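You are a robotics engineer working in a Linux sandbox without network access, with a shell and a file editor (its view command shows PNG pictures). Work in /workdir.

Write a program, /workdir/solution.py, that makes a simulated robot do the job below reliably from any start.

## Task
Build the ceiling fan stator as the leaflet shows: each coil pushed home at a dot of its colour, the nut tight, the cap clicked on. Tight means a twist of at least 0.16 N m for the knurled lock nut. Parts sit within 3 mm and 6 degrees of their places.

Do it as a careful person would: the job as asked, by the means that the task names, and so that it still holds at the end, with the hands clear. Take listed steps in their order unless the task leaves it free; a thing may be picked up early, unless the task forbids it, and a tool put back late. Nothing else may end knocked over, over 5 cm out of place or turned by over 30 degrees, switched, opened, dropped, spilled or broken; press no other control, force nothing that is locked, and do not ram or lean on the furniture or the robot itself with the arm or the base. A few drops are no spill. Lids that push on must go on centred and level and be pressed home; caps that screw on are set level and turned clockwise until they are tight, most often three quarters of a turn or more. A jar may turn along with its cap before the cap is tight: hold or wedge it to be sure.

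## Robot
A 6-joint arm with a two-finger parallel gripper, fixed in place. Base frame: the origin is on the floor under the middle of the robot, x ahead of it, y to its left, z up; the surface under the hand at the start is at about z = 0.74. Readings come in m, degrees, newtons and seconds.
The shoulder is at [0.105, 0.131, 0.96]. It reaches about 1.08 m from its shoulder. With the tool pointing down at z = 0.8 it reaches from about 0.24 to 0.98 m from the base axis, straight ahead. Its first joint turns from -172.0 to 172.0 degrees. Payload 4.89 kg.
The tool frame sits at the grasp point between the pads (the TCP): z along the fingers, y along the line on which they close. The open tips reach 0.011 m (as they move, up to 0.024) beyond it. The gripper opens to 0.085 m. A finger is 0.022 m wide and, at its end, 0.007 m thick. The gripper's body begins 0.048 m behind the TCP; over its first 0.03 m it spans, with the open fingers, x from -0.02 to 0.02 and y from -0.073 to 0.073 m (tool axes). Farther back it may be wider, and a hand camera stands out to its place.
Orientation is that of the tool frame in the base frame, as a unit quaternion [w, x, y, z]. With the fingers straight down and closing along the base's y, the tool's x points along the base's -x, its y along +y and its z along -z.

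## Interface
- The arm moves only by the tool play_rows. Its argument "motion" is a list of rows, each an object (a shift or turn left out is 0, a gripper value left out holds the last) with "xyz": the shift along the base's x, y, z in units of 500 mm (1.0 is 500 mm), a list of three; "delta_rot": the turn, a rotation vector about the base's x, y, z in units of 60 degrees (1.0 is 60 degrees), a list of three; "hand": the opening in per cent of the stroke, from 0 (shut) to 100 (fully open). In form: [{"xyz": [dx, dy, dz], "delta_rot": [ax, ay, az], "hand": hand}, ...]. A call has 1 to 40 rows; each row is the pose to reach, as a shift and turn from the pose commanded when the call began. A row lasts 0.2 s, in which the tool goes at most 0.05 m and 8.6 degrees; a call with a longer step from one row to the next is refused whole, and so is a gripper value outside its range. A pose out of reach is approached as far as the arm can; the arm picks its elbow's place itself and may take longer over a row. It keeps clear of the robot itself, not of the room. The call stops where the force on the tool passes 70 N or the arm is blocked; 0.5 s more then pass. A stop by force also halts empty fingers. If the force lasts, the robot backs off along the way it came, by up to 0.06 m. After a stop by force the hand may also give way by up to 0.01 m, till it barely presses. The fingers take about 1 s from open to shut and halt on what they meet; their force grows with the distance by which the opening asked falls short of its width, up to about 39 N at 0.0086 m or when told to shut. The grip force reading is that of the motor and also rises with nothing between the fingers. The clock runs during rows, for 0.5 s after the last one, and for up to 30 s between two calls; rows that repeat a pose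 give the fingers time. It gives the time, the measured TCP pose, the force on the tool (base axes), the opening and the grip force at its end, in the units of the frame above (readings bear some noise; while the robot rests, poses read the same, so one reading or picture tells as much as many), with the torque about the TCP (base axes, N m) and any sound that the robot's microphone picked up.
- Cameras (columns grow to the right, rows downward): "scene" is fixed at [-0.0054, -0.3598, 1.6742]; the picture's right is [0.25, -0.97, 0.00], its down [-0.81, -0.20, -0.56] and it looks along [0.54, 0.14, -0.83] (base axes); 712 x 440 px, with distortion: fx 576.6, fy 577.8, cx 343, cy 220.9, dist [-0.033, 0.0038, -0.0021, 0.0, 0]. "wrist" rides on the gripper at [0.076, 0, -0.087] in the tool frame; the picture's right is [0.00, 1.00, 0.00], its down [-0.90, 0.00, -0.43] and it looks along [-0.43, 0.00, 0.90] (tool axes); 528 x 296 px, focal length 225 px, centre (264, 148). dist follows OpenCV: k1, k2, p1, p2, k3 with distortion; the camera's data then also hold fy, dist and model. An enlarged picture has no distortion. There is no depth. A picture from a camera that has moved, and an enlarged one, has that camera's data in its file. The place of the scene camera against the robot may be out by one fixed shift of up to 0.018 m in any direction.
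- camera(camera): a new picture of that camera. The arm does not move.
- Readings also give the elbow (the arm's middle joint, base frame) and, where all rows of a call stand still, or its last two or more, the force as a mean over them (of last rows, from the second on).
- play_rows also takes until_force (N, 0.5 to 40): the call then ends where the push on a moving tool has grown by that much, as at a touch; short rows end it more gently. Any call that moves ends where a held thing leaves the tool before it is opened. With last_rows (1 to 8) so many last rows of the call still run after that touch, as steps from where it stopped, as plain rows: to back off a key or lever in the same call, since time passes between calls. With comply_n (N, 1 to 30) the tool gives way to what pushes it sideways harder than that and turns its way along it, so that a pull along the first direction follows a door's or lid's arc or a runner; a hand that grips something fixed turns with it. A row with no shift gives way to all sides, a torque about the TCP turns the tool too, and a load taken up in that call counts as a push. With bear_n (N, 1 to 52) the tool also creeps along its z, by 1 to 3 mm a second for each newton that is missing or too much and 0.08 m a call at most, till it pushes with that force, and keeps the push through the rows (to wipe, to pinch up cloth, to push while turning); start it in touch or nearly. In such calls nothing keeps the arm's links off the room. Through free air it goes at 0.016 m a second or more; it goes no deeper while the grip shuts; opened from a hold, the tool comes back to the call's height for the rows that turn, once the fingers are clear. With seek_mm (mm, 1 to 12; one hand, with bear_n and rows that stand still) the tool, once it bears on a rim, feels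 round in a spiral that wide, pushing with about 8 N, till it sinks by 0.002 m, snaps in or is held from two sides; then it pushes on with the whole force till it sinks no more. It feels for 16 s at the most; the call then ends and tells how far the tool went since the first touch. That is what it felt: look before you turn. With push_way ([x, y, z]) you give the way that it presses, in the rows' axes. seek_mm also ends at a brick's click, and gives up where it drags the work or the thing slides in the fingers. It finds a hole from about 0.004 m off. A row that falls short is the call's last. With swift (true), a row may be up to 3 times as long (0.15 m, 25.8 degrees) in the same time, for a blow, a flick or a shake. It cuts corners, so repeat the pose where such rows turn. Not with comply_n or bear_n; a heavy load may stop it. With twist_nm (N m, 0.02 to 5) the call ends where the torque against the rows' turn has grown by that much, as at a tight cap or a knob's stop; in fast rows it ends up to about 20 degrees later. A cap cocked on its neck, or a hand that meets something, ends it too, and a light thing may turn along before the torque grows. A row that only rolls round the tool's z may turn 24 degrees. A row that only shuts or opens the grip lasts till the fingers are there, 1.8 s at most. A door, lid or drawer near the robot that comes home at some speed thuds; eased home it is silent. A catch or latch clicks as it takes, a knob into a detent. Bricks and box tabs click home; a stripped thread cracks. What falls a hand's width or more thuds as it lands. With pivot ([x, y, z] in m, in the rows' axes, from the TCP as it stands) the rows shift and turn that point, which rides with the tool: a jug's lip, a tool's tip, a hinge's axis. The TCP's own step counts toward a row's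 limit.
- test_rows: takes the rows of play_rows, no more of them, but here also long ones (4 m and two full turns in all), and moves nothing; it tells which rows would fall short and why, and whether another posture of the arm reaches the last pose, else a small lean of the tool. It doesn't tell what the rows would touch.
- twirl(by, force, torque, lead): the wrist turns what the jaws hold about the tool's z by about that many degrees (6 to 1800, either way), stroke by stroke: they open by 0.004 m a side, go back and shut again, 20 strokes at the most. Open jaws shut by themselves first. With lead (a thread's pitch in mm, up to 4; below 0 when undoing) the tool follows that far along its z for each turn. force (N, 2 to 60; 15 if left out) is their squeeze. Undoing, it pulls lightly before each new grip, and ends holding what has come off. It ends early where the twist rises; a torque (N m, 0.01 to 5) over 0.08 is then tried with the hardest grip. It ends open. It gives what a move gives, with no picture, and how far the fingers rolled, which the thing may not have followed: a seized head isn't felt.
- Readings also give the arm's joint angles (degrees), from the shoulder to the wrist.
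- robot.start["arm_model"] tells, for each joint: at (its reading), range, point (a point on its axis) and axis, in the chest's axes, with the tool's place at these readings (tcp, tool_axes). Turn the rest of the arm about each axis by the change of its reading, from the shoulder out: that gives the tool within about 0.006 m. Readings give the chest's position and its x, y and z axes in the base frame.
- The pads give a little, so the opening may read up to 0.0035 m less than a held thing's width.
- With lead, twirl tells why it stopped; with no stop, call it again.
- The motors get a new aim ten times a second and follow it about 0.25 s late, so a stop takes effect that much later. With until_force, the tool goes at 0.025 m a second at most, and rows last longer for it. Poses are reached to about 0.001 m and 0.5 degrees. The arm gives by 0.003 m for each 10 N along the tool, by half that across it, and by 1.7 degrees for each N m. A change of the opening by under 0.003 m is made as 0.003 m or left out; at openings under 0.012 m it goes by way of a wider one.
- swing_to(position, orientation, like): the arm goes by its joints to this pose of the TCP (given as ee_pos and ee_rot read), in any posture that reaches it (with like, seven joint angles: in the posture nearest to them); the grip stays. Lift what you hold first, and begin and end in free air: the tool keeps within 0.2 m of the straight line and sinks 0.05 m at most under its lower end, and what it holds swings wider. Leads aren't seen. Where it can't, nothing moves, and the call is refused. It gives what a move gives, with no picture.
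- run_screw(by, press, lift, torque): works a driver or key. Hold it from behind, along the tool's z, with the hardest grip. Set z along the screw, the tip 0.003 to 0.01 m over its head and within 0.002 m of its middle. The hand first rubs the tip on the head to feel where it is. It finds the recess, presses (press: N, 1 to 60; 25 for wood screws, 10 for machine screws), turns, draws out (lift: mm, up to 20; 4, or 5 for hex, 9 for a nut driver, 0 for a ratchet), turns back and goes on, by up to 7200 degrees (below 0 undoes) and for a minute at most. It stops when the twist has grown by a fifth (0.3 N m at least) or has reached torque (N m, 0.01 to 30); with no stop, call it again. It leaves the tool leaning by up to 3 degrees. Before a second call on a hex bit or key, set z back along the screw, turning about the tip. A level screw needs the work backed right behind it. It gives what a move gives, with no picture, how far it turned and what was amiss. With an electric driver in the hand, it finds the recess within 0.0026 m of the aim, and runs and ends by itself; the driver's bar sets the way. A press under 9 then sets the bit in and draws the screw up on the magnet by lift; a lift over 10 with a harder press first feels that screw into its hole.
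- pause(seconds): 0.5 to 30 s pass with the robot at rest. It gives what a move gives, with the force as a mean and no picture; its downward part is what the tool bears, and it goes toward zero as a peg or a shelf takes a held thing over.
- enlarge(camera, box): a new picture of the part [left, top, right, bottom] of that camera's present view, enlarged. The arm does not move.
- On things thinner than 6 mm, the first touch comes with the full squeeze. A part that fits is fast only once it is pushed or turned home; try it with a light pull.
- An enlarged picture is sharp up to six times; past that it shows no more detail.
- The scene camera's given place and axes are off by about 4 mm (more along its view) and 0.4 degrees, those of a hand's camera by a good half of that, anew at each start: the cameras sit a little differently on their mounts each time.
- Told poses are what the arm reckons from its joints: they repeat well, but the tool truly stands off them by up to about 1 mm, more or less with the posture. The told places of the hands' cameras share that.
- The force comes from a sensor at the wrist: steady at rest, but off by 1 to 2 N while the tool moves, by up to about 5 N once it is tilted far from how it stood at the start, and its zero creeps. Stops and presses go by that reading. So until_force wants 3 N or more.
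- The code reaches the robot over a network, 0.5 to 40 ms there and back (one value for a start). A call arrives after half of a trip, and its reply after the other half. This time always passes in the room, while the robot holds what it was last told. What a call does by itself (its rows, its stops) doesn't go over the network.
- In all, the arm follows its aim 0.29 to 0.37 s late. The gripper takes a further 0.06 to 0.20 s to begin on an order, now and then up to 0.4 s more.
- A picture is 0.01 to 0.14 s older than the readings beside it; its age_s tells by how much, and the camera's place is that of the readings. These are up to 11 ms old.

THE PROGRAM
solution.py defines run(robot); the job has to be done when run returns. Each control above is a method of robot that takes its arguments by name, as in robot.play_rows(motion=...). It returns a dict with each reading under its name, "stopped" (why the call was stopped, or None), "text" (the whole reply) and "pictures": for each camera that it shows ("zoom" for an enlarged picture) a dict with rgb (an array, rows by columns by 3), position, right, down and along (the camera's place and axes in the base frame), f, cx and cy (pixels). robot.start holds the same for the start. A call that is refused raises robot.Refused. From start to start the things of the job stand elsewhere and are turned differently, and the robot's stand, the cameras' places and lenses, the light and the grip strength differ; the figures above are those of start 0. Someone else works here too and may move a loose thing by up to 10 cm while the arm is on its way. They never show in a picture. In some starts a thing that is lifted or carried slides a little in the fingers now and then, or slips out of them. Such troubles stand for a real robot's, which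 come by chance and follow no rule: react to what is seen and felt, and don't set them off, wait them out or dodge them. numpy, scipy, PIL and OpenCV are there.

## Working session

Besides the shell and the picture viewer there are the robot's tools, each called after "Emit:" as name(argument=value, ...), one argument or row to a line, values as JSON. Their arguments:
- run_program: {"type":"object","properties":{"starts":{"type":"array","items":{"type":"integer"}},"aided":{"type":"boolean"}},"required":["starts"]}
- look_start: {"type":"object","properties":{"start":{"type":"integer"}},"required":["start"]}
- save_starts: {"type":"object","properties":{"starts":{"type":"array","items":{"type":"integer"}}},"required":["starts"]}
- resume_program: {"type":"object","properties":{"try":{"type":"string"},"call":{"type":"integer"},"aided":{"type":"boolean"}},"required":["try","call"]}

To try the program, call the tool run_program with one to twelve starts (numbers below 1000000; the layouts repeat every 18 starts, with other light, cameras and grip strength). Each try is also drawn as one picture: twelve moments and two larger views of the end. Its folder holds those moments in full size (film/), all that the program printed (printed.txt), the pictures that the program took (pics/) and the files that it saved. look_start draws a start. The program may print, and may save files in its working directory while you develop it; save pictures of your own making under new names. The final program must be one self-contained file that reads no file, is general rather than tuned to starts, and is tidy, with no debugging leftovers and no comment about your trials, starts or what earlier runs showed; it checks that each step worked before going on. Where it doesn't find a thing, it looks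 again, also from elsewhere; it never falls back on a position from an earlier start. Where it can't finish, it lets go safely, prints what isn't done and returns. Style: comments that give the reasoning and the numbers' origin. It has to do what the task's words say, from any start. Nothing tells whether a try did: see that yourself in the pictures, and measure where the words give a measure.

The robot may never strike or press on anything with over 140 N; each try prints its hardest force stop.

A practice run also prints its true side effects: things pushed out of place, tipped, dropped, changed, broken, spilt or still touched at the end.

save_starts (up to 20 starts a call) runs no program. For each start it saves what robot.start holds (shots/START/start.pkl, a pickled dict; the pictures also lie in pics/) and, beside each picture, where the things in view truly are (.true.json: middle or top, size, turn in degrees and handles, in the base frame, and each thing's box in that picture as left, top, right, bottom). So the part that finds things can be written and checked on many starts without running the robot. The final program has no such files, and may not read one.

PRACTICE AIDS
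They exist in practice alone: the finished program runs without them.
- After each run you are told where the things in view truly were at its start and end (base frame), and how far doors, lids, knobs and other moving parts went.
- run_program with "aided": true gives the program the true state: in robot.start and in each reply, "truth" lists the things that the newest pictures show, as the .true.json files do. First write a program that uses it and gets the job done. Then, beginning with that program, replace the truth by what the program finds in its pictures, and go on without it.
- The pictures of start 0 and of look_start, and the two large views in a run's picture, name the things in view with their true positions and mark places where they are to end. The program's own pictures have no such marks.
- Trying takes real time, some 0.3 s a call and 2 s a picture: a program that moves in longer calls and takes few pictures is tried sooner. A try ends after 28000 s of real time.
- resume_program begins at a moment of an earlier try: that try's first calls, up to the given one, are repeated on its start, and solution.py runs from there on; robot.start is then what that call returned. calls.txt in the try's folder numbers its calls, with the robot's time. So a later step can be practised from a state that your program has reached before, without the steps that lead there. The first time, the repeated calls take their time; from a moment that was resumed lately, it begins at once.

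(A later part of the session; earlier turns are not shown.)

```bash
cd /workdir; cat src/00_head.py src/10_geometry.py src/20_picture.py src/30_stator.py src/32_bench.py
```

```text
"""Builds the ceiling fan stator in the leaflet's order: the red, yellow and blue coils, each pushed
home on a tooth at a dot of its colour; then, on the shaft, the joint cup (open side up), the spacer,
the bearing, the washer, the lock nut and the cap.

The ring of dots gives the stator's place and calibrates the hand camera. Loose parts are found by
fitting their shapes and colours to pictures, obstacles by stereo. Each part is looked at again just
before it is taken, and one that does not stand upright is first stood up on the board. Seats are
checked by touch, the nut by its twist and the cap by its click.

Units are metres, degrees and newtons. The sizes of the parts and of the stator are measured from
pictures; those of the hand come from its description.
"""
from collections import deque
from itertools import product
from operator import itemgetter

import cv2
import numpy as np
from scipy import ndimage
from scipy.optimize import least_squares
from scipy.spatial import cKDTree
from scipy.spatial.transform import Rotation

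# ---------------------------------------------------------------- geometry
UP = np.array([0.0, 0.0, 1.0])
first = itemgetter(0)


def unit(v):
    v = np.asarray(v, float)
    return v / np.linalg.norm(v, axis=-1, keepdims=True)


def turn(axis, degrees):
    """Rotation matrix about an axis."""
    return Rotation.from_rotvec(unit(axis) * np.radians(degrees)).as_matrix()


def level(heading):
    """Horizontal unit vector with this compass heading (degrees from the base's x)."""
    return np.array([np.cos(np.radians(heading)), np.sin(np.radians(heading)), 0.0])


def heading_of(v):
    return float(np.degrees(np.arctan2(v[1], v[0])))


def angle_between(a, b):
    return float(np.degrees(np.arccos(np.clip(unit(a) @ unit(b), -1, 1))))


def turn_between(Ra, Rb):
    """Rotation vector (degrees, base axes) that takes orientation Ra to Rb."""
    return Rotation.from_matrix(Rb @ Ra.T).as_rotvec(degrees=True)


def tool_down(heading, tilt=0.0):
    """Fingers down, camera side toward `heading`; a positive tilt swings the fingers away
    from the camera side, so the camera dips and looks more level."""
    x = level(heading)
    return np.column_stack([x, np.cross(-UP, x), -UP]) @ turn([0, 1, 0], -tilt)


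def frame_on(z, hint=(1.0, 0.3, 0.1)):
    """A rotation matrix whose third column is z and whose first is nearest to `hint`."""
    z = unit(z)
    x = unit(np.asarray(hint, float) - z * (z @ hint))
    return np.column_stack([x, np.cross(z, x), z])


class Pose:
    """A rigid frame: origin p and axes in the columns of R."""

    def __init__(self, p, R):
        self.p, self.R = np.array(p, float), np.array(R, float)

    def __mul__(self, other):
        return Pose(self.p + self.R @ other.p, self.R @ other.R)

    def inverse(self):
        return Pose(-self.R.T @ self.p, self.R.T)

    def to_world(self, points):
        return np.asarray(points) @ self.R.T + self.p

    def to_local(self, points):
        return (np.asarray(points) - self.p) @ self.R

    def shifted(self, by):
        return Pose(self.p + by, self.R)

    def nudged(self, x):
        """Shifted by x[:3] and turned by the rotation vector x[3:], both in its own axes."""
        return self * Pose(x[:3], Rotation.from_rotvec(x[3:6]).as_matrix())


# ---------------------------------------------------------------- pictures
class Picture:
    """A picture with its camera model. `mount` corrects the told pose of the camera."""

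    def __init__(self, data, mount=np.zeros(6)):
        self.rgb = np.ascontiguousarray(data["rgb"])
        axes = np.column_stack([data["right"], data["down"], data["along"]])
        self.told = Pose(data["position"], Rotation.from_matrix(axes).as_matrix())
        self.pose = self.told.nudged(mount)
        self.f = np.array([data["f"], data.get("fy", data["f"])], float)
        # The told centre counts from a pixel's corner, array indices from its middle.
        self.centre = np.array([data["cx"], data["cy"]], float) - 0.5
        self.dist = np.asarray(data.get("dist", np.zeros(5)), float)

    def project(self, points):
        local = self.pose.to_local(points)
        xy = local[..., :2] / np.maximum(local[..., 2:], 1e-3)
        if self.dist.any():
            r2 = np.minimum((xy ** 2).sum(-1, keepdims=True), 2.0)
            xy = xy * (1 + self.dist[0] * r2 + self.dist[1] * r2 ** 2)
        return xy * self.f + self.centre

    def ray(self, pixels):
        xy = (np.asarray(pixels, float) - self.centre) / self.f
        return np.concatenate([xy, np.ones_like(xy[..., :1])], -1) @ self.pose.R.T

    def on_level(self, pixels, z):
        ray = self.ray(pixels)
        return self.pose.p + ray * (z - self.pose.p[2]) / ray[..., 2:]

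    def shows(self, points, margin=0):
        uv = self.project(points)
        size = np.array(self.rgb.shape[1::-1])
        return ((uv >= margin) & (uv <= size - 1 - margin)).all(-1)

    def sample(self, image, points):
        """Values of `image` (same size as the picture) where a 2-D array of points projects."""
        uv = self.project(points).astype(np.float32)
        return cv2.remap(image, uv, None, cv2.INTER_LINEAR, borderMode=cv2.BORDER_CONSTANT)


def stereo_cloud(left, right, near, far):
    """Points and their colours from two pictures taken side by side, for depths near..far."""
    base = right.pose.p - left.pose.p
    x = unit(base)
    z = unit(left.pose.R[:, 2] - x * (x @ left.pose.R[:, 2]))
    R = np.column_stack([x, np.cross(z, x), z])
    f, fb = left.f[0], left.f[0] * np.linalg.norm(base)
    count = int(np.ceil((fb / near - fb / far) / 16)) * 16
    rows, cols = left.rgb.shape[:2]
    # Both pictures are redrawn with the common axes R, so that a point keeps its row. The
    # margin lets the matcher work up to the picture's edge.
    u, v = np.meshgrid(np.arange(-count, cols + count) - left.centre[0], np.arange(rows) - left.centre[1])
    views, seen = [], []
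    for picture, shift in ((left, 0.0), (right, fb / far)):
        points = picture.pose.p + np.dstack([(u - shift) / f, v / f, np.ones_like(u)]) @ R.T
        views.append(picture.sample(cv2.GaussianBlur(picture.rgb, (0, 0), 0.7), points))
        seen.append(picture.shows(points, 2))
    matcher = cv2.StereoSGBM_create(0, count, 5, P1=400, P2=3200, preFilterCap=31, uniquenessRatio=8,
                                    mode=cv2.STEREO_SGBM_MODE_SGBM_3WAY)
    forth = matcher.compute(views[0], views[1]) / 16.0
    back = matcher.compute(views[1][:, ::-1].copy(), views[0][:, ::-1].copy())[:, ::-1] / 16.0
    # Keep matches that both directions agree on and that form a patch of some size.
    other = np.clip(np.rint(np.arange(u.shape[1]) - forth).astype(int), 0, u.shape[1] - 1)
    good = (forth > 0) & seen[0] & np.take_along_axis(seen[1], other, 1)
    good &= np.abs(np.take_along_axis(back, other, 1) - forth) <= 1.0
    patches = np.where(good, forth * 16, -16).astype(np.int16)
    cv2.filterSpeckles(patches, -16, 80, 12)
    good &= patches > 0
    depth = fb / (forth[good] + fb / far)
    local = np.column_stack([u[good] / f, v[good] / f, np.ones(good.sum())]) * depth[:, None]
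    return left.pose.p + local @ R.T, views[0][good]


# ---------------------------------------------------------------- finding the stator
TABLE_Z = 0.74       # given with the task
CORE_HEIGHT = 0.0757  # top of the core's dots over the table
DOT_RING, DOT_RADIUS = 0.040, 0.005
DOT_COLOURS = ("red", "red", "yellow", "yellow", "blue", "blue") * 2  # anticlockwise from above


def level_grid(centre, half, step):
    """Square grid of points round `centre`, at its height; rows run along y, columns along x."""
    offsets = np.arange(-half, half + step / 2, step)
    x, y = np.meshgrid(centre[0] + offsets, centre[1] + offsets)
    return np.dstack([x, y, np.full_like(x, centre[2])])


def dot_contrasts(rgb):
    r, g, b = np.moveaxis(rgb.astype(np.float32), -1, 0)
    return {"red": r - np.maximum(g, b), "yellow": np.minimum(r, g) - b, "blue": b - np.maximum(r, g)}


def dot_places(centre, phase):
    return centre + DOT_RING * np.array([level(phase + 30 * k) for k in range(12)])


def find_dot_ring(picture, centre, half):
    """Search the level of `centre` for the ring of coloured dots.

    Returns (score, centre, phase), the phase being the heading of the first red dot. The score
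    is near 1 when all twelve dots stand out."""
    step = 0.002
    grid = level_grid(centre, half + DOT_RING, step)
    flat = picture.sample(picture.rgb, grid)
    light = cv2.GaussianBlur(flat.max(-1).astype(np.float32), (0, 0), 8) + 10
    spots = {}
    for name, contrast in dot_contrasts(flat).items():
        spot = cv2.GaussianBlur(contrast, (0, 0), 1.2) - cv2.GaussianBlur(contrast, (0, 0), 3.5)
        spots[name] = np.clip(spot / light / 0.08, -1, 1)
    best = (-1.0, centre, 0.0)
    for phase in range(0, 180, 5):
        shifts = np.rint(dot_places(np.zeros(3), phase)[:, 1::-1] / step).astype(int)
        score = sum(np.roll(spots[name], -shift, (0, 1)) for name, shift in zip(DOT_COLOURS, shifts)) / 12
        score = cv2.GaussianBlur(score, (0, 0), 1.0)
        at = np.unravel_index(score.argmax(), score.shape)
        if score[at] > best[0]:
            best = (float(score[at]), grid[at], float(phase))
    return best


def dot_pixels(picture, centre, phase):
    """{dot number: pixel of its middle} for the dots that show whole and round."""
    found, step = {}, 0.00025
    for k, place in enumerate(dot_places(centre, phase)):
        grid = level_grid(place, 2 * DOT_RADIUS, step)
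        if not picture.shows(grid[::20, ::20]).all():
            continue
        contrast = dot_contrasts(picture.sample(picture.rgb, grid))[DOT_COLOURS[k]]
        mid = len(grid) // 2
        dot, core = np.median(contrast[mid - 8:mid + 8, mid - 8:mid + 8]), np.percentile(contrast, 25)
        labels, _ = ndimage.label(contrast > (dot + core) / 2)
        blob = labels == labels[mid, mid]
        if dot - core < 10 or labels[mid, mid] == 0:
            continue
        radii = 2 * np.sqrt(np.linalg.eigvalsh(np.cov(grid[blob][:, :2].T)))
        if 0.85 * DOT_RADIUS < radii[0] and radii[1] < min(1.2 * DOT_RADIUS, 1.1 * radii[0]):
            found[k] = picture.project(grid[blob].mean(0))
    return found


def adjust_bundle(views, centre, phase, height_error):
    """Fit the stator's place and the hand camera's mounting error to the dots seen in `views`,
    trusting the height of `centre` to `height_error`.

    Returns (centre, phase, mount, rms error in pixels)."""
    def errors(x):
        places = dot_places(x[6:9], np.degrees(x[9]))
        misses = []
        for picture, dots in views:
            picture.pose = picture.told.nudged(x[:6])
            misses.append(picture.project(places[list(dots)]) - np.array(list(dots.values())))
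        # The mount is off by about 2.5 mm and 0.25 degrees; the arm's own errors cost 0.5 px.
        return np.r_[np.concatenate(misses).ravel() / 0.5, x[:3] / 0.0025, x[3:6] / 0.0044,
                     (x[8] - centre[2]) / height_error]

    fit = least_squares(errors, np.r_[np.zeros(6), centre, np.radians(phase)], loss="soft_l1", x_scale=1e-3)
    rms = 0.5 * np.sqrt(np.mean(errors(fit.x)[:-7] ** 2))
    return fit.x[6:9], float(np.degrees(fit.x[9])), fit.x[:6], rms


# ---------------------------------------------------------------- the work board
BOARD_THICKNESS = 0.012
STATOR_RADIUS = 0.075   # to the tips of the teeth
COIL_RISE = 0.0074      # of a mounted coil's flanges over the core
PEG_HEIGHT = 0.010      # of the step on which the washer waits, and of a spare peg
BOARD_RGB = np.array([150.0, 110.0, 60.0])


class Board:
    """The board that the stator stands on: a rectangle low..high in `frame`, whose origin lies on
    the board under the shaft and whose y points to the robot's side. Battens hold the stator with
    its first red dot toward one end, so the stator tells where the board is, and more finely than
    the board's own edges would."""
    low, high = np.array([-0.31, -0.125]), np.array([0.31, 0.165])

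    def __init__(self, core, phase):
        self.core = core
        self.top = core[2] - CORE_HEIGHT + BOARD_THICKNESS
        self.frame = Pose([core[0], core[1], self.top], turn(UP, phase + 180 * (level(phase + 90) @ core > 0)))
        self.pegs = self.frame.to_world(np.array([[-0.265, 0.019, PEG_HEIGHT], [-0.265, -0.064, PEG_HEIGHT]]))

    def inside_by(self, points):
        """How far points lie inside the outline (negative outside)."""
        uv = self.frame.to_local(points)[..., :2]
        return np.minimum(uv - self.low, self.high - uv).min(-1)

    def drawn_in(self, point, by):
        """The nearest point at the same height that lies this far inside the outline."""
        local = self.frame.to_local(point)
        return self.frame.to_world(np.r_[local[:2].clip(self.low + by, self.high - by), local[2]])

    def ground(self, points):
        return np.where(self.inside_by(points) > 0, self.top, self.top - BOARD_THICKNESS)

    def support(self, points):
        """What a part that falls there comes to lie on: the ground or the stator."""
        return np.where(self.from_shaft(points) < STATOR_RADIUS, self.core[2], self.ground(points))

    def from_shaft(self, points):
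        return np.linalg.norm((points - self.core)[..., :2], axis=-1)

    def grid(self, step, inset=0.0):
        u, v = np.meshgrid(*[np.linspace(a + inset, b - inset, int((b - a) / step))
                             for a, b in zip(self.low, self.high)])
        return self.frame.to_world(np.dstack([u, v, np.zeros_like(u)]))
```

```bash
cd /workdir; cat src/34_parts.py
```

```text
# ---------------------------------------------------------------- how the parts look
# Each material as measured on close pictures, in one or two shades: the colour, the spread of the
# two tints of colour_features(), and how dark and bright the light makes it.
MATERIALS = {
    "red": [((168, 42, 27), (0.06, 0.035), (0.25, 1.2))],
    "yellow": [((184, 138, 19), (0.035, 0.045), (0.22, 1.3))],
    "blue": [((40, 67, 105), (0.05, 0.035), (0.25, 1.35)),
             ((85, 72, 80), (0.05, 0.035), (0.25, 1.35))],      # a flange's thin edge, blurred into the copper
    "copper": [((159, 76, 23), (0.07, 0.035), (0.3, 1.5)),
               ((229, 166, 114), (0.05, 0.035), (0.95, 1.2))],  # its gloss
    "white": [((185, 165, 124), (0.02, 0.02), (0.7, 1.25))],
    "brass": [((116, 79, 24), (0.03, 0.03), (0.45, 1.6))],
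    "shade": [((32, 21, 8), (0.06, 0.06), (0.3, 1.6))],
    "steel": [((115, 102, 75), (0.025, 0.025), (0.8, 2.3)),
              ((180, 175, 148), (0.015, 0.02), (0.8, 1.6))],    # aslant, mirroring the room
    "seal": [((55, 47, 35), (0.02, 0.025), (0.7, 3.0)),
             ((70, 69, 61), (0.015, 0.02), (0.7, 1.6))],        # likewise
    "grey": [((57, 48, 34), (0.02, 0.025), (0.55, 1.3))],
    "fibre": [((143, 54, 29), (0.04, 0.025), (0.6, 1.2))],
    "black": [((36, 32, 26), (0.025, 0.03), (0.5, 1.4)),
              ((21, 15, 9), (0.025, 0.03), (0.7, 1.5))],        # its sides, lit by the wood
    "bore": [((12, 10, 8), (0.04, 0.04), (0.15, 2.2))],
}


def colour_features(rgb):
    """Red over green, green over blue and log brightness. The 15 calms the noise in the dark."""
    r, g, b = np.moveaxis(rgb, -1, 0)
    total = r + g + b + 15
    return np.stack([(r - g) / total, (g - b) / total, np.log(total / (BOARD_RGB.sum() + 15))], -1)


class View(Picture):
    """A hand camera picture that tells for each pixel how much it speaks for a material."""

    def __init__(self, data, mount, board, wood, parts):
        super().__init__(data, mount)
        smooth = cv2.GaussianBlur(self.rgb.astype(np.float32), (0, 0), 0.8)
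        # Exposure and cast change from picture to picture: the bare board serves as grey card.
        grid = board.grid(0.003)
        seen = self.sample(smooth, grid)[self.shows(grid, 1)]
        tint = colour_features(seen * (BOARD_RGB / wood)) - colour_features(BOARD_RGB)
        bare = seen[(np.abs(tint) < (0.035, 0.035, 0.7)).all(-1)]
        self.wood = np.median(bare, axis=0) if len(bare) > 20 else wood
        self.features = colour_features(smooth * (BOARD_RGB / self.wood)).astype(np.float32)
        # The picture's histogram tells how common each colour is anyway. Known parts are left out, and
        # what lies far from the board counts little, or a grey floor would hide the steel.
        pixels = np.dstack(np.meshgrid(*map(np.arange, self.rgb.shape[1::-1])))
        weight = np.interp(board.inside_by(self.on_level(pixels, board.top)), (-0.05, -0.025), (0.1, 1.0))
        for part in parts:
            weight *= self.gap_to(part.kind, part.pose) > 0.003
        size = np.array([0.02, 0.02, 0.15])
        cells = np.clip((self.features + (0.4, 0.4, 3.3)) / size, 0, (59, 49, 31)).astype(int)
        cells = np.ravel_multi_index(np.moveaxis(cells, -1, 0), (60, 50, 32))
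        counts = np.bincount(cells.ravel(), weight.ravel(), 60 * 50 * 32).reshape(60, 50, 32) / (weight.sum() + 1)
        self.common = np.log(ndimage.gaussian_filter(counts, 0.8) / size.prod() + 1.0).ravel()[cells]
        self.maps = {}

    def gap_to(self, kind, pose):
        """Per pixel: how far it lies outside the outline of a part at this pose, in metres."""
        outside = np.ones(self.rgb.shape[:2], np.uint8)
        pixels = self.project(pose.to_world(kind.samples[2.0][:, :3])).clip(-5000, 5000)
        cv2.fillConvexPoly(outside, cv2.convexHull(np.rint(pixels).astype(np.int32)), 0)
        if outside.all():
            return outside * np.inf
        return cv2.distanceTransform(outside, cv2.DIST_L2, 3) * self.pose.to_local(pose.p)[2] / self.f[0]

    def evidence(self, material):
        """Per pixel, from -1 to 1: is this colour likelier on the material than anywhere else?"""
        if material not in self.maps:
            own = -np.inf
            for rgb, tints, gains in MATERIALS[material]:
                limits = colour_features(np.outer(gains, rgb))[:, 2]
                # The shade of the material that is as bright as the pixel, as far as there is one.
                gain = (np.exp(self.features[..., 2].clip(*limits)) * (BOARD_RGB.sum() + 15) - 15) / sum(rgb)
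                misses = (self.features - colour_features(gain[..., None] * rgb)) / (*tints, 0.15)
                volume = 2 * np.pi * np.prod(tints) * (np.ptp(limits) + 0.38)   # of that Gaussian tube
                own = np.maximum(own, -0.5 * (misses ** 2).sum(-1) - np.log(volume))
            self.maps[material] = np.tanh((own - self.common) / 2).astype(np.float32)
        return self.maps[material]

    def stack(self, materials, blur):
        """The evidence maps one under the other, blurred by that many pixels."""
        key = (materials, round(blur * 2) / 2)
        if key not in self.maps:
            self.maps[key] = np.vstack([cv2.GaussianBlur(self.evidence(m), (0, 0), max(key[1], 0.5))
                                        for m in materials])
        return self.maps[key]


def cell_middles(a, b, step):
    count = max(1, int(round(abs(b - a) / step)))
    return a + (b - a) * (np.arange(count) + 0.5) / count, abs(b - a) / count


def coil_surface(colour, step):
    """Patches (points, normal, area of each point, material) in mm. The hole runs along x through
    two 22 x 28 flanges; the winding between them stands back by 1 mm."""
    octant = [(0, 11, (6.3, 11), (0, 14), colour), (0, 11, (0, 6.3), (7.3, 14), colour),
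              (1, 11, (9, 11), (0, 14), colour), (2, 14, (9, 11), (0, 11), colour),
              (1, 10, (0, 9), (0, 13), "copper"), (2, 13, (0, 9), (0, 10), "copper")]
    for axis, depth, span_a, span_b, material in octant:
        (a, da), (b, db) = cell_middles(*span_a, step), cell_middles(*span_b, step)
        points = np.insert(np.array(list(product(a, b)), float), axis, depth, axis=1)
        for signs in product((1, -1), repeat=3):
            yield points * signs, np.eye(3)[axis] * signs, da * db, material


def turned_surface(profile, step):
    """The same for a profile of (r, z) to (r, z) strokes, drawn with the outside on their left."""
    for r0, z0, r1, z1, material in profile:
        length = np.hypot(r1 - r0, z1 - z0)
        places, width = cell_middles(0, length, step)
        for s in places / length:
            r, z = r0 + (r1 - r0) * s, z0 + (z1 - z0) * s
            angles, arc = cell_middles(0, 2 * np.pi, step / r)
            out = np.column_stack([np.cos(angles), np.sin(angles), np.zeros_like(angles)])
            yield out * r + UP * z, (out * (z0 - z1) + UP * (r1 - r0)) / length, width * arc * r, material


class Kind:
    """A kind of part: its size, how its surface looks and the ways it can lie."""

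    def __init__(self, name, size, surface, is_round, tops=(UP, -UP), shiny=False):
        self.name, self.is_round, self.shiny = name, is_round, shiny
        self.tops = tops   # the directions in its own frame of which one has to point up on the stator
        self.half = np.array(size) / 2000
        self.materials = tuple(dict.fromkeys(patch[3] for patch in surface(3.0)))
        self.samples = {}
        for step in (3.5, 2.0, 1.0):
            patches = [np.column_stack([p / 1000, np.broadcast_to(n, p.shape),
                                        np.tile([a, self.materials.index(m)], (len(p), 1))])
                       for p, n, a, m in surface(step)]
            self.samples[step] = np.vstack(patches).astype(np.float32)
        if is_round:
            angles = [(0, 0, 0), (0, 180, 0), *product(range(0, 360, 20), (25, 50, 70, 90), (0,))]
        else:
            angles = list(product(range(0, 180, 15), range(-60, 91, 30), range(0, 180, 30)))
        self.attitudes = Rotation.from_euler("ZYX", angles, degrees=True).as_matrix()

    @classmethod
    def coil(cls, colour):
        return cls(colour + " coil", (22, 22, 28), lambda step: coil_surface(colour, step), False)

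    @classmethod
    def ring(cls, name, diameter, height, face, shiny=False):
        """A part that looks alike from both ends. `face` lists (outer r, inner r, material); the first
        material is also that of the side."""
        r, z = diameter / 2, height / 2
        profile = [stroke for a, b, m in face for stroke in ((b, z, a, z, m), (a, -z, b, -z, m))]
        profile.append((r, z, r, -z, face[0][2]))
        return cls(name, (diameter, diameter, height), lambda step: turned_surface(profile, step), True, shiny=shiny)

    def depth_below(self, R):
        """How far the lowest point lies under the middle at orientations R."""
        up = np.abs(R[..., 2, :])
        if self.is_round:
            return self.half[0] * np.hypot(up[..., 0], up[..., 1]) + self.half[2] * up[..., 2]
        return up @ self.half

    def outside_by(self, pose, points):
        """About how far points lie outside the part's hull."""
        local = np.abs(pose.to_local(points))
        if self.is_round:
            local[:, 0] = local[:, 1] = np.hypot(local[:, 0], local[:, 1])
        return (local - self.half).max(-1)


COILS = {colour: Kind.coil(colour) for colour in ("red", "yellow", "blue")}
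CUP = Kind.ring("joint cup", 56, 11, [(28, 12, "white")])
SPACER = Kind.ring("spacer", 23, 20, [(11.5, 7.5, "brass"), (7.5, 0, "shade")])
BEARING = Kind.ring("bearing", 35, 11, [(17.5, 14.5, "steel"), (14.5, 10.7, "seal"), (10.7, 7.7, "steel")], shiny=True)
WASHER = Kind.ring("washer", 28, 2, [(14, 8.4, "fibre")])
NUT = Kind.ring("nut", 34, 12, [(16.4, 8.6, "grey")], shiny=True)
CAP_PROFILE = [(0, 8.9, 6.7, 8.9, "black"), (6.7, 8.9, 10.3, 4.4, "black"), (10.3, 4.4, 10.3, -8.9, "black"),
               (10.3, -8.9, 6.5, -8.9, "black"), (6.5, -8.9, 0, -8.9, "bore")]
CAP = Kind("cap", (21, 21, 18), lambda step: turned_surface(CAP_PROFILE, step), True, tops=[UP])
KINDS = [*COILS.values(), CUP, SPACER, BEARING, WASHER, NUT, CAP]


# ---------------------------------------------------------------- fitting parts to pictures
def match(kind, views, p, R, step):
    """For poses (p, R), by material: the evidence summed over what the part would cover, and that area.

    The sum is largest where the model covers all pixels of its materials and no others."""
    samples = kind.samples[step]
    points, normals, areas, material = samples[:, :3].T, samples[:, 3:6].T, samples[:, 6], samples[:, 7]
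    by_material = np.eye(len(kind.materials), dtype=np.float32)[material.astype(int)]
    if kind.shiny:   # metal shows its own colour only where it faces up; elsewhere it mirrors the wood
        areas = areas * (R[:, 2].astype(np.float32) @ normals > 0.6)
    total, covered = 0.0, 0.0
    for view in views:
        rows, cols = view.rgb.shape[:2]
        Rc, pc = (view.pose.R.T @ R).astype(np.float32), view.pose.to_local(p).astype(np.float32)
        x, y, z = (Rc[:, i] @ points + pc[:, i:i + 1] for i in range(3))
        facing = -np.einsum("kij,ki->kj", Rc, pc) @ normals - (points * normals).sum(0)
        pixels = np.maximum(facing, 0) * areas / (z * z * z)
        (fx, fy), (cx, cy) = view.f.tolist(), view.centre.tolist()
        u, v = x / z * fx + cx, y / z * fy + cy
        u[(v < 0) | (v > rows - 1)] = -2
        maps = view.stack(kind.materials, 0.35 * step / 1000 * fx / float(np.median(pc[:, 2])))
        total += (cv2.remap(maps, u, v + material * rows, cv2.INTER_LINEAR) * pixels) @ by_material
        covered += pixels @ by_material
    return total, covered


def refine(kind, views, pose, freedom, step, floor=None):
    """Climb to the best match. Each row of `freedom` is a way to vary the pose (shift and rotation
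    vector, base axes) and gives the first search width. With `floor` the part's lowest point stays
    at that height. Returns (summed evidence, pose)."""
    rng = np.random.default_rng(0)
    freedom = np.array(freedom, float)
    count = 16 * len(freedom)
    mean, spread = np.zeros(len(freedom)), np.eye(len(freedom))

    def poses(x):
        change = x @ freedom
        p, R = pose.p + change[:, :3], Rotation.from_rotvec(change[:, 3:]).as_matrix() @ pose.R
        if floor is not None:
            p[:, 2] = floor + kind.depth_below(R)
        return p, R

    for _ in range(6 + len(freedom)):
        offsets = rng.standard_normal((count // 2, len(freedom))) @ np.linalg.cholesky(spread).T
        tries = mean + np.vstack([offsets, -offsets])
        best = tries[np.argsort(-match(kind, views, *poses(tries), step)[0].sum(1))[:count // 6]]
        spread = 0.2 * spread + 0.8 * (best - mean).T @ (best - mean) / len(best)
        mean = best.mean(0)
    p, R = poses(mean[None])
    return match(kind, views, p, R, step)[0].sum(), Pose(p[0], R[0])


def ways(shifts, by, axes=(), degrees=0.0):
    """Rows for refine(): shifts of `by` along some vectors, turns of `degrees` about others."""
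    return ([np.r_[np.multiply(s, by), 0, 0, 0] for s in shifts]
            + [np.r_[0, 0, 0, np.multiply(a, np.radians(degrees))] for a in axes])


def quality_of(kind, views, pose):
    """Up to 1: the mean evidence over what a part at this pose would cover."""
    evidence, covered = (sums[0] for sums in match(kind, views, pose.p[None], pose.R[None], 1.0))
    # A thin part seen edge on would fit any scrap of its colour, so it has to fill its full face.
    face = sum(np.pi * kind.half[0] ** 2 * 1e6 / view.pose.to_local(pose.p)[2] ** 2 for view in views)
    quality = evidence.sum() / max(covered.sum(), 0.6 * face)
    # A patch of something larger, such as paper or a finger, has the same colour all round it.
    for view in views:
        gap = view.gap_to(kind, pose)
        band = (gap > 0.002) & (gap < 0.006)
        alike = np.mean(view.evidence(kind.materials[0])[band] > 0) if band.any() else 1.0
        quality -= 2 * max(0.0, alike - 0.1) / len(views)
    return float(quality)


class Part:
    """A part as seen. `resting` tells that it lies flat on a known level."""

    def __init__(self, kind, pose, quality, resting):
        self.kind, self.pose, self.quality, self.resting = kind, pose, quality, resting

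    @property
    def upright(self):
        return self.resting and any(self.pose.R[2] @ top > 0.99 for top in self.kind.tops)

    def overlaps(self, other):
        return np.linalg.norm((self.pose.p - other.pose.p)[:2]) < 0.72 * (self.kind.half[0] + other.kind.half[0])


def laid_flat(kind, R):
    """The orientations near R in which the part can lie on a level surface."""
    ups = (R[:, 2], frame_on(R[:, 2], UP + 1e-6)[:, 0]) if kind.is_round else R.T
    ups = [up * np.sign(up[2]) for up in ups if abs(up[2]) > 0.55]
    return [Rotation.align_vectors([UP], [up])[0].as_matrix() @ R for up in ups]


def look_alikes(kind, R):
    """A coil that is rolled by a quarter turn about its hole looks much the same."""
    return [R] if kind.is_round else [R, R @ turn((1, 0, 0), 90)]


def unlikely(kind, pose, board):
    """0 to 0.5: how far a pose would have the part float beside the board or sink into it."""
    points = pose.to_world(kind.samples[3.5][:, :3])
    if points[:, 2].min() > board.top - 0.003:
        fault = -board.inside_by(pose.p)
    else:
        fault = np.minimum(board.inside_by(points), board.top - points[:, 2]).max()
    return float(np.clip((fault - 0.002) / 0.01, 0, 0.5))


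def fit_part(kind, views, guess, board, close):
    """The part whose middle is within some 12 mm of `guess`, a point on its ground. Only `close`
    pictures from well apart can tell the height of a part that lies on something unknown."""
    level_ways, step = np.eye(3)[:2], 1.0 if close else 2.0
    floors = [guess[2]]
    if abs(board.inside_by(guess)) < 0.025:
        floors = [board.top, board.top - BOARD_THICKNESS]
    if kind is WASHER and np.linalg.norm((board.pegs - guess)[:, :2], axis=1).min() < 0.014:
        floors = [board.top + PEG_HEIGHT]
    if board.from_shaft(guess) < STATOR_RADIUS:
        floors = [board.core[2], board.core[2] + COIL_RISE]

    def turns(R):
        return R.T[:2] if kind.is_round else np.eye(3)

    shifts = np.array(list(product(range(-12, 13, 4), range(-12, 13, 4), (0,)))) / 1000
    R = np.repeat(kind.attitudes, len(shifts), axis=0)
    leaning, flat = [], []
    for floor in floors:
        p = np.r_[guess[:2], floor] + shifts + UP * kind.depth_below(kind.attitudes)[:, None, None]
        scores = match(kind, views, p.reshape(-1, 3), R, 3.5)[0].sum(1).reshape(p.shape[:2])
        starts = [Pose(p[i, scores[i].argmax()], kind.attitudes[i]) for i in np.argsort(-scores.max(1))[:4]]
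        fits = [refine(kind, views, s, ways(level_ways, 0.002, turns(s.R), 10), 2.0, floor) for s in starts]
        pose = max(fits, key=first)[1]
        for R1 in look_alikes(kind, pose.R):
            leaning.append(refine(kind, views, Pose(pose.p, R1), ways(level_ways, 0.001, turns(R1), 4), step, floor))
        rests = [R1 for R0 in laid_flat(kind, pose.R) for R1 in look_alikes(kind, R0)]
        if kind is CAP and close:   # as high as wide, it has much the same outline however it lies
            rests = [R1 for R1 in kind.attitudes if not 0.01 < abs(R1[2, 2]) < 0.99]
        for laid in rests:
            spin = [] if kind.is_round and abs(laid[2, 2]) > 0.9 else [UP]
            flat.append(refine(kind, views, Pose(pose.p, laid), ways(level_ways, 0.0015, spin, 5), step, floor))

    def likeliest(fits):
        return max(((total - abs(total) * unlikely(kind, pose, board), pose) for total, pose in fits), key=first)

    total, pose = likeliest(leaning)
    if close:
        free = refine(kind, views, pose, ways(np.diag([1, 1, 3]), 0.002, turns(pose.R), 6), step)
        total, pose = max((total, pose), (0.85 * free[0], free[1]), key=first)
    # Most parts lie flat, above all away from the board's edge. If that explains the pictures
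    # nearly as well, it is the surer pose.
    flat_total, flat_pose = likeliest(flat)
    resting = bool(flat_total > total * (0.85 if board.inside_by(pose.p) > 0.02 else 0.92))
    pose = flat_pose if resting else pose
    return Part(kind, pose, quality_of(kind, views, pose), resting)


def find_blobs(kind, views, board, centre, half):
    """Points on the ground round `centre` over which all views show the kind's materials."""
    step = 0.002
    grid = level_grid(centre, half, step)
    grid[..., 2] = board.support(grid)
    size = 0.55 * kind.half[0] / step
    blob, own = np.inf, np.inf
    for view in views:
        seen = [view.sample(view.evidence(m), grid + UP * 1.3 * kind.half[2]).clip(0) for m in kind.materials]
        some = np.max(seen, axis=0)
        blob = np.minimum(blob, cv2.GaussianBlur(some, (0, 0), size) - cv2.GaussianBlur(some, (0, 0), 2.5 * size))
        own = np.minimum(own, cv2.GaussianBlur(seen[0], (0, 0), 1.5 * size))
    peaks = (blob == ndimage.maximum_filter(blob, int(3 * size))) & (blob > 0.12) & (own > 0.02)
    return grid[peaks][np.argsort(-blob[peaks])]
```

```bash
cd /workdir; cat src/40_arm.py src/50_eyes.py; cat dev/wrap.py build.sh
```

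```text
# ---------------------------------------------------------------- the arm
OPEN = 0.085
CAMERA_AT = np.array([0.076, 0.0, -0.087])  # in the tool frame
ROLL_LIMIT = 168.0   # the last joint turns 175 degrees either way; some is kept for corrections


def tip_reach(opening):
    """How far the finger tips stand beyond the TCP. They ride on 57.5 mm links, which gives
    the stated 11 mm when open and 24 mm when shut."""
    return np.sqrt(0.0575 ** 2 - (opening / 2 - 0.0055) ** 2) - 0.033


class Kinematics:
    """Closed-form inverse kinematics (elbow up, wrist unflipped) from robot.start["arm_model"]."""

    def __init__(self, start):
        model = start["arm_model"]
        base, shoulder, _, elbow, wrist1, wrist2, _ = np.array(model["point"]) + start["chest position"]
        across, wrist2_axis = np.array(model["axis"])[[1, 5]]
        tcp, tool_z = np.array(model["tcp"]) + start["chest position"], np.array(model["tool_axes"])[2]
        self.base = np.array([base[0], base[1], shoulder[2]])
        self.upper_arm = np.linalg.norm(np.cross(elbow - shoulder, across))
        self.forearm = np.linalg.norm(np.cross(wrist1 - elbow, across))
        self.side = (wrist2 - base) @ across
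        self.wrist = abs((tcp - wrist2) @ wrist2_axis)
        self.hand = (tcp - wrist2) @ tool_z

    def solve(self, pose):
        """(roll of the last joint, points along the arm from hand to elbow), or None."""
        z = pose.R[:, 2]
        centre = pose.p - self.hand * z
        span = np.linalg.norm((centre - self.base)[:2])
        if span < 2 * self.side:
            return None
        ahead = level(heading_of(centre - self.base) - np.degrees(np.arcsin(self.side / span)))
        across = np.cross(UP, ahead)
        if abs(z @ across) > 0.94:   # within 20 degrees of the wrist's singular posture
            return None
        wrist2 = centre - self.wrist * unit(np.cross(z, across))
        wrist1 = wrist2 - self.side * across
        reach = wrist1 - self.base
        length = np.linalg.norm(reach)
        # The last 8 mm of reach are left unused: the straight elbow could not correct anything.
        if not 0.25 < length < self.upper_arm + self.forearm - 0.008:
            return None
        along = (self.upper_arm ** 2 - self.forearm ** 2 + length ** 2) / (2 * length)
        lift = np.sqrt(self.upper_arm ** 2 - along ** 2)
        elbow = self.base + unit(reach) * along + np.cross(unit(reach), across) * lift
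        roll = np.degrees(np.arctan2(pose.R[:, 0] @ across, pose.R[:, 1] @ across))
        return float(roll), np.array([centre, wrist2, wrist1, elbow])

    def reaches(self, pose):
        solved = self.solve(pose)
        return solved is not None and abs(solved[0]) <= ROLL_LIMIT

    def with_roll(self, p, z, roll):
        """The pose at p whose fingers point along z, with the last joint at `roll`."""
        centre = p - self.hand * z
        span = max(np.linalg.norm((centre - self.base)[:2]), self.side)
        across = level(heading_of(centre - self.base) - np.degrees(np.arcsin(self.side / span)) + 90)
        y = unit(across - z * (z @ across))
        return Pose(p, turn(z, roll) @ np.column_stack([np.cross(y, z), y, z]))

    def roll_of(self, pose):
        rest = self.with_roll(pose.p, pose.R[:, 2], 0.0).R
        return float(np.degrees(np.arctan2(pose.R[:, 0] @ rest[:, 1], pose.R[:, 0] @ rest[:, 0])))


class Trouble(Exception):
    """A step did not go as planned; the hand is freed and the step tried again."""


class Misfit(Trouble):
    """A part did not go where it belongs; the stator is measured anew before the next try."""


class Stuck(Exception):
    """Trying again would not help."""


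class Arm:
    """Absolute poses on top of play_rows, whose rows count from the commanded pose."""

    def __init__(self, robot):
        self.robot = robot
        self.kinematics = Kinematics(robot.start)
        self.reading = robot.start
        self.aim, self.aim_sure = self.pose, True
        self.grip = OPEN
        self.load_width = None   # while a part is held: the opening under which it is gone

    @property
    def pose(self):
        w, x, y, z = self.reading["ee_rot"]
        return Pose(self.reading["ee_pos"], Rotation.from_quat([x, y, z, w]).as_matrix())

    @property
    def opening(self):
        return self.reading["opening"]

    def heard(self, sound):
        return any(line.startswith("heard") and sound in line for line in self.reading["text"].splitlines())

    def take(self, reply):
        """Note the reply of a call after which the commanded pose is only roughly known."""
        self.reading, self.aim_sure = reply, False
        self.aim = self.pose
        return reply

    def play(self, poses, grip=None, **options):
        """Run one row per pose. Returns False if the robot stopped short."""
        self.grip = self.grip if grip is None else float(np.clip(grip, 0, OPEN))
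        while poses:
            # A rotation vector flips at half a turn, so a call ends before that.
            turns = [turn_between(self.aim.R, pose.R) for pose in poses[:40]]
            count = next((i for i, t in enumerate(turns) if np.linalg.norm(t) > 165), len(turns))
            rows = [{"xyz": ((pose.p - self.aim.p) / 0.5).tolist(), "delta_rot": (t / 60).tolist(),
                     "hand": 100 * self.grip / OPEN} for pose, t in zip(poses[:count], turns)]
            self.reading = self.robot.play_rows(motion=rows, **options)
            self.aim, poses = poses[count - 1], poses[count:]
            if self.reading["stopped"] or "bear_n" in options:
                self.take(self.reading)
            if self.load_width and self.opening < self.load_width:
                self.load_width = None
                raise Trouble("the part slipped out of the fingers")
            if self.reading["stopped"]:
                return False
        return True

    def line(self, start, end, step=0.048, via=(), turning=(0, 1)):
        """Poses from start to end by way of the points `via`; the tool turns over the share
        `turning` of the way. The last joint is interpolated by its angle, so that it never takes
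        the short way round through its stop."""
        za, zb = start.R[:, 2], end.R[:, 2]
        ra, rb = self.kinematics.roll_of(start), self.kinematics.roll_of(end)
        corners = np.array([start.p, *via, end.p])
        marks = np.r_[0, np.cumsum(np.linalg.norm(np.diff(corners, axis=0), axis=1) + 1e-9)]
        count = max(1, int(np.ceil(marks[-1] / step - 1e-3)))
        while True:
            shares = np.arange(1, count + 1) / count
            points = np.column_stack([np.interp(shares * marks[-1], marks, c) for c in corners.T])
            poses = [self.kinematics.with_roll(p, unit(za + (zb - za) * s), ra + (rb - ra) * s)
                     for p, s in zip(points, np.interp(shares, turning, (0, 1)))]
            worst = max(np.linalg.norm(turn_between(a.R, b.R)) for a, b in zip([start] + poses, poses))
            if worst <= 8.2:   # a row may turn 8.6 degrees
                return poses
            count = max(count + 1, int(count * worst / 8.2))

    def follow(self, poses, grip=None):
        """Run poses through free air and come to rest. There the measured pose equals the
        commanded one, which removes what a stop by force has left unknown."""
        goal = poses[-1]
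        if not self.play(poses + [goal] * 2, grip):
            # Empty fingers that slide off something count as losing it, which does no harm.
            if self.load_width or "held thing" not in self.reading["stopped"]:
                raise Trouble("the arm was " + self.reading["stopped"])
            self.go(goal, step=0.02)
        if not self.aim_sure:
            self.aim, self.aim_sure = self.pose, True
            if np.linalg.norm(self.pose.p - goal.p) > 0.0004:
                self.go(goal)

    def go(self, goal, grip=None, step=0.048):
        self.follow(self.line(self.aim, goal, step), grip)

    def feel(self, goal, force, step=0.003, creep=0.0):
        """Go toward `goal` till the push has grown by `force`, and return whether it did. The stop
        takes effect 0.3 s late, which against a stiff thing adds 10 N for each millimetre of row,
        so the last `creep` of the way is done in rows of 1 mm."""
        way = goal.p - self.aim.p
        slow = goal.shifted(-way * min(1.0, creep / (np.linalg.norm(way) + 1e-9)))
        poses = self.line(self.aim, slow, step) + (self.line(slow, goal, 0.001) if creep else [])
        return not self.play(poses, until_force=force)

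    def bear(self, force, seconds, **options):
        """Push along the fingers with this force."""
        self.play([self.aim] * round(seconds / 0.2), bear_n=force, **options)

        self.load_width = None
        self.play([self.aim], opening)
        return self.opening


# ---------------------------------------------------------------- looking
SIGHT = unit([-0.225, 0.0, 0.974])   # in the tool frame: a line of sight well over the finger tips


def stance(target, distance, heading, tilt=0.0):
    """The tool pose from which the hand camera sees `target` along SIGHT."""
    R = tool_down(heading, tilt)
    return Pose(target - R @ (SIGHT * distance + CAMERA_AT), R)


class Eyes:
    """The hand camera."""

    def __init__(self, robot, arm):
        self.robot, self.arm = robot, arm
        self.mount = np.zeros(6)
        self.wood = BOARD_RGB
        self.whole = Picture(robot.start["pictures"]["wrist"])
        self.on_tool = arm.pose.inverse() * self.whole.told

    def snap(self, target=None, zoom=1.0):
        """Picture data, enlarged round `target` if there is one."""
        if target is None:
            return self.robot.camera(camera="wrist")["pictures"]["wrist"]
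        self.whole.pose = self.arm.pose * self.on_tool
        size = np.array(self.whole.rgb.shape[1::-1])
        half = size / 2 / zoom
        middle = np.clip(self.whole.project(target), half, size - half)
        box = np.r_[middle - half, middle + half].tolist()
        return self.robot.enlarge(camera="wrist", box=box)["pictures"]["zoom"]

    def view(self, target, zoom, board, parts):
        view = View(self.snap(target, zoom), self.mount, board, self.wood, parts)
        self.wood = view.wood
        return view


def spot_stator(robot, arm, eyes):
    """A first guess (centre, phase) from the scene camera, else from the hand camera up high."""
    middle = np.array([0.55, 0.0, TABLE_Z + CORE_HEIGHT])   # of what the arm can reach
    pictures = list(robot.start["pictures"].values())
    for side in (0.0, -0.35, 0.35, None):
        score, centre, phase = max((find_dot_ring(Picture(data), middle, 0.6) for data in pictures), key=first)
        if score > 0.68:   # more than eight dots' worth; clutter may pass for half of the twelve
            return centre, phase
        if side is not None:
            target = middle + (0, side, 0)
            arm.go(stance(target, 0.42, heading_of(-target)))
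            pictures = [eyes.snap(), robot.camera(camera="scene")["pictures"]["scene"]]
    raise Trouble("the stator is not to be seen")


def view_dots(arm, eyes, centre, phase):
    """Four unlike views of the dots, which fix both the stator's place and how the hand camera sits
    on its mount. Returns the views and a better (centre, phase)."""
    home, views = heading_of(-centre), []
    for distance, swing, tilt, zoom in ((0.32, 60, 0, 2.4), (0.19, 0, 0, 1.5), (0.26, 0, 28, 2), (0.24, -60, 0, 1.9)):
        arm.go(stance(centre, distance, home + swing, tilt), grip=OPEN)
        picture = Picture(eyes.snap(centre, zoom))
        score, seen_at, seen_phase = find_dot_ring(picture, centre, 0.11)
        # The colours repeat after half a turn; the numbering must not jump between views.
        seen_phase += 180 * round((phase - seen_phase) / 180)
        dots = dot_pixels(picture, seen_at, seen_phase) if score > 0.5 else {}
        if len(dots) >= 5:
            centre, phase = seen_at, seen_phase
            views.append((picture, dots))
    if len(views) < 3:
        raise Trouble("the stator's dots do not show")
    centre, phase, _, rms = adjust_bundle(views, centre, phase, 0.01)
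    if rms > 1.0:
        raise Trouble("the views of the stator disagree")
    return views, centre, phase


def feel_core_height(arm, centre, phase):
    """Pictures give the height only to a millimetre, so the shut fingers touch a bare tooth."""
    heading = phase + 30 * round((heading_of(-centre) - phase) / 30)
    on_tooth = Pose(centre + level(heading) * 0.066 + UP * tip_reach(0), tool_down(heading))
    arm.go(on_tooth.shifted(UP * 0.09), grip=0)
    arm.go(on_tooth.shifted(UP * 0.005))
    if not arm.feel(on_tooth.shifted(-UP * 0.005), 4, step=0.001):
        raise Trouble("there is no tooth where the pictures show one")
    arm.bear(5, 1.2)
    height = arm.pose.p[2] - tip_reach(0)
    arm.go(on_tooth.shifted(UP * 0.09))
    return height


def measure_stator(arm, eyes, centre, phase, height=None):
    """The stator's (centre, phase) to a few tenths of a millimetre, which a coil needs to find its tooth."""
    views, centre, phase = view_dots(arm, eyes, centre, phase)
    centre[2] = height or feel_core_height(arm, centre, phase)
    centre, phase, eyes.mount, _ = adjust_bundle(views, centre, phase, 0.00005)
    return centre, phase


def measure_wood(arm, eyes, board):
    """The board's colour in this light, from a picture whose rows run along it."""
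    arm.go(stance(board.core, 0.46, heading_of(board.frame.R[:, 1])), grip=OPEN)
    picture, grid = Picture(eyes.snap(), eyes.mount), board.grid(0.005)
    eyes.wood = np.median(picture.sample(picture.rgb, grid)[picture.shows(grid)], axis=0)




# ======================= development wrapper (not part of the final file)
import pickle, time, traceback
_run = run
_SKIP = ('clock','ee_pos','ee_rot','force','wrist_torque','opening','grip_force','joint angles','elbow','chest position','chest axes',"joints allow a turn about the tool's z of",'truth','mean force')
_LOG = []; _REC = []; _S = {'truth': [], 'n': 0, 'clock': 0}
def _l(*a):
    _LOG.append(' '.join(str(x) for x in a))
def _r(x, n=1, k=1000): return np.round(np.asarray(x) * k, n).tolist()
class _Robot:
    def __init__(s, r): s.r = r; s.start = r.start; s.Refused = r.Refused
    def __getattr__(s, name):
        f = getattr(s.r, name)
        def call(**kw):
            _S['n'] += 1
            try: r = f(**kw)
            except s.Refused as e: _l('#%d' % _S['n'], name, 'REFUSED', e); raise
            _S['clock'] = r.get('clock', _S['clock'])
            if name in ('camera', 'enlarge'):
                _S['truth'] = r.get('truth', []); _l('#%d' % _S['n'], name)
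                _REC.append(('pic', _S['n'], list(r['pictures'].values())[0], _S['truth']))
            else:
                o = {k: v for k, v in kw.items() if k != 'motion'}
                _l('#%d' % _S['n'], r['clock'], name[:5], len(kw.get('motion', ())), o or '', r['ee_pos'], r['force'], r['wrist_torque'][2], r['opening'], r['grip_force'], [l[:110] for l in r['text'].split('\n') if l.split(':')[0] not in _SKIP] or '')
            return r
        return call
def _hook(owner, name, after):
    f = getattr(owner, name) if not isinstance(owner, dict) else owner[name]
    def g(*a, **k):
        t = time.process_time(); r = f(*a, **k); after(r, time.process_time() - t, *a); return r
    if isinstance(owner, dict): owner[name] = g
    else: setattr(owner, name, g)
def _near(p):
    T = [t for t in _S['truth'] if np.linalg.norm(np.array(t['centre']) - p) < .02 and 'core' not in t['name']]
    return [(t['name'], _r(p - np.array(t['centre'])), t['yaw'], t['tilt']) for t in T[:1]]
def _part(p): return p and '%s %s tilt %.0f yaw %.0f q %.2f rest %d' % (p.kind.name, _r(p.pose.p, 3, 1), np.degrees(np.arccos(np.clip(p.pose.R[2, 2] if p.kind is CAP else abs(p.pose.R[2, 2]), -1, 1))), heading_of(p.pose.R[:, 0]), p.quality, p.resting)
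def _ex(r, t, b, guess):
    _l('* examine', _part(guess), '->', _part(r), r and _near(r.pose.p), '%.1fs' % t); _REC.append(('examine', _S['n'], guess.kind.name, guess.pose.p, r and (r.pose.p, r.pose.R, r.quality, r.resting), b.cloud.astype(np.float32)[np.linalg.norm(b.cloud - guess.pose.p, axis=1) < .3]))
def _sv(r, t, b, kinds):
    _l('* survey %.1fs cloud' % t, len(b.cloud), 'board', _r(b.board.low), _r(b.board.high)); [_l('   ', _part(p)) for p in sorted(b.parts, key=lambda p: (p.kind.name, -p.quality))]
    _REC.append(('survey', _S['n'], b.cloud.astype(np.float32), b.board.core, b.phase, b.eyes.mount, heading_of(b.board.frame.R[:, 0]), b.board.low, b.board.high, b.eyes.wood))
def _sl(r, t, b):
    P = b.arm.pose; T = [t for t in _S['truth'] if np.linalg.norm(np.array(t['centre']) - P.to_world(b.grasp.in_hand.p)) < .02 and 'core' not in t['name']]
    _l('* load', b.grasp.kind.name, _r(r), [(_r(P.to_local(t['centre']) - b.grasp.in_hand.p), t['tilt']) for t in T[:1]])
    _REC.append(('load', _S['n'], b.grasp.kind.name, (P.p, P.R), (b.grasp.in_hand.p, b.grasp.in_hand.R), (b.grasp.in_hand.p + UP * r, b.grasp.in_hand.R)))
_pick = Builder.pick
def _pk(b, part, g):
    ob = b.bench.obstacles(without=part)
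    _l('* pick', part.kind.name, 'final', g.final, 'tilt %.0f' % np.degrees(np.arcsin(-g.pose.R[2, 0])), 'w', _r(g.width), 'open', _r(g.opening), 'gap', _r(ob.approach_gap(g.pose, g.opening, -1)), 'skew %.0f lean %.0f' % (g.pinch.skew, np.degrees(np.arcsin(g.pose.R[2, 1]))), 'then %.0f' % g.set_down_plan()[1], 'roll %.0f' % b.arm.kinematics.roll_of(g.pose))
    return _pick(b, part, g)
Builder.pick = _pk
_hook(Bench, 'examine', _ex); _hook(Bench, 'survey', _sv); _hook(Builder, 'see_load', _sl)
_hook(Builder, 'touch', lambda r, t, *a: _l('* touch', a[1].name, a[2:], _r(r), a[0].clicked))
_hook(Builder, 'holds_twist', lambda r, t, *a: _l('* twist', r))
_hook(Builder, 'mount_coil', lambda r, t, b, n: _l('* MOUNTED', n, _r(b.coil_shift)))
_hook(globals(), 'plan_set_down', lambda r, t, *a: _l('* set_down', r and _r(r.p, 3, 1), '%.1fs' % t))
_hook(globals(), 'measure_stator', lambda r, t, a, e, *x: _l('* stator', _r(r[0]), round(r[1], 2), _r(e.mount, 2)))
_lift = Builder.lift
def _lf(b, part):
    p0 = b.arm.aim.p; _l('* lift from', _r(b.bench.board.inside_by(part.pose.p)))
    _lift(b, part); _l('* lifted', _r(b.arm.aim.p - p0))
Builder.lift = _lf
_letgo = Builder.let_go
def _lg(b, by):
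    if b.grasp.kind.is_round and hasattr(b.robot, 'camera'): _l('* let go', b.grasp.kind.name, _r(b.arm.pose.to_world(b.grasp.in_hand.p) - b.core - UP * b.grasp.kind.half[2]))
    return _letgo(b, by)
Builder.let_go = _lg
_print = print
def print(*a): _print(_S['n'], *[str(x)[:90] for x in a]); _l('* PRINT', *a)
def run(robot):
    try: _run(_Robot(robot))
    except BaseException: _l(traceback.format_exc()); _print(traceback.format_exc()[-600:])
    finally:
        try:
            P = robot.camera(camera='scene'); T = P.get('truth', []); sv = [r for r in _REC if r[0] == 'survey'][0]
            _l('* END', [(t['name'][:3], round(1000 * float(np.linalg.norm((np.array(t['centre']) - sv[3])[:2])), 1), round(1000 * float(t['centre'][2] - sv[3][2]), 1), t['tilt']) for t in T])
        except BaseException: pass
        open('log.txt', 'w').write('\n'.join(_LOG) + '\n'); pickle.dump(_REC, open('rec.pkl', 'wb'))
#!/bin/bash
# ./build.sh -> final file;  ./build.sh dev -> with logging wrapper;  ./build.sh dev P_COIL P_RING SEED -> also injected drops
cd /workdir; cat src/*.py > dev/sol.py; cp dev/sol.py solution.py
[ "$1" = dev ] && cat dev/wrap.py >> solution.py
[ -n "$2" ] && { cat dev/inject.py >> solution.py; echo "P_COIL, P_RING, SEED = $2, $3, $4" >> solution.py; }
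python3 -m pyflakes dev/sol.py 2>/dev/null; python3 -c "import sys; sys.path.insert(0,'/workdir'); import solution"
```

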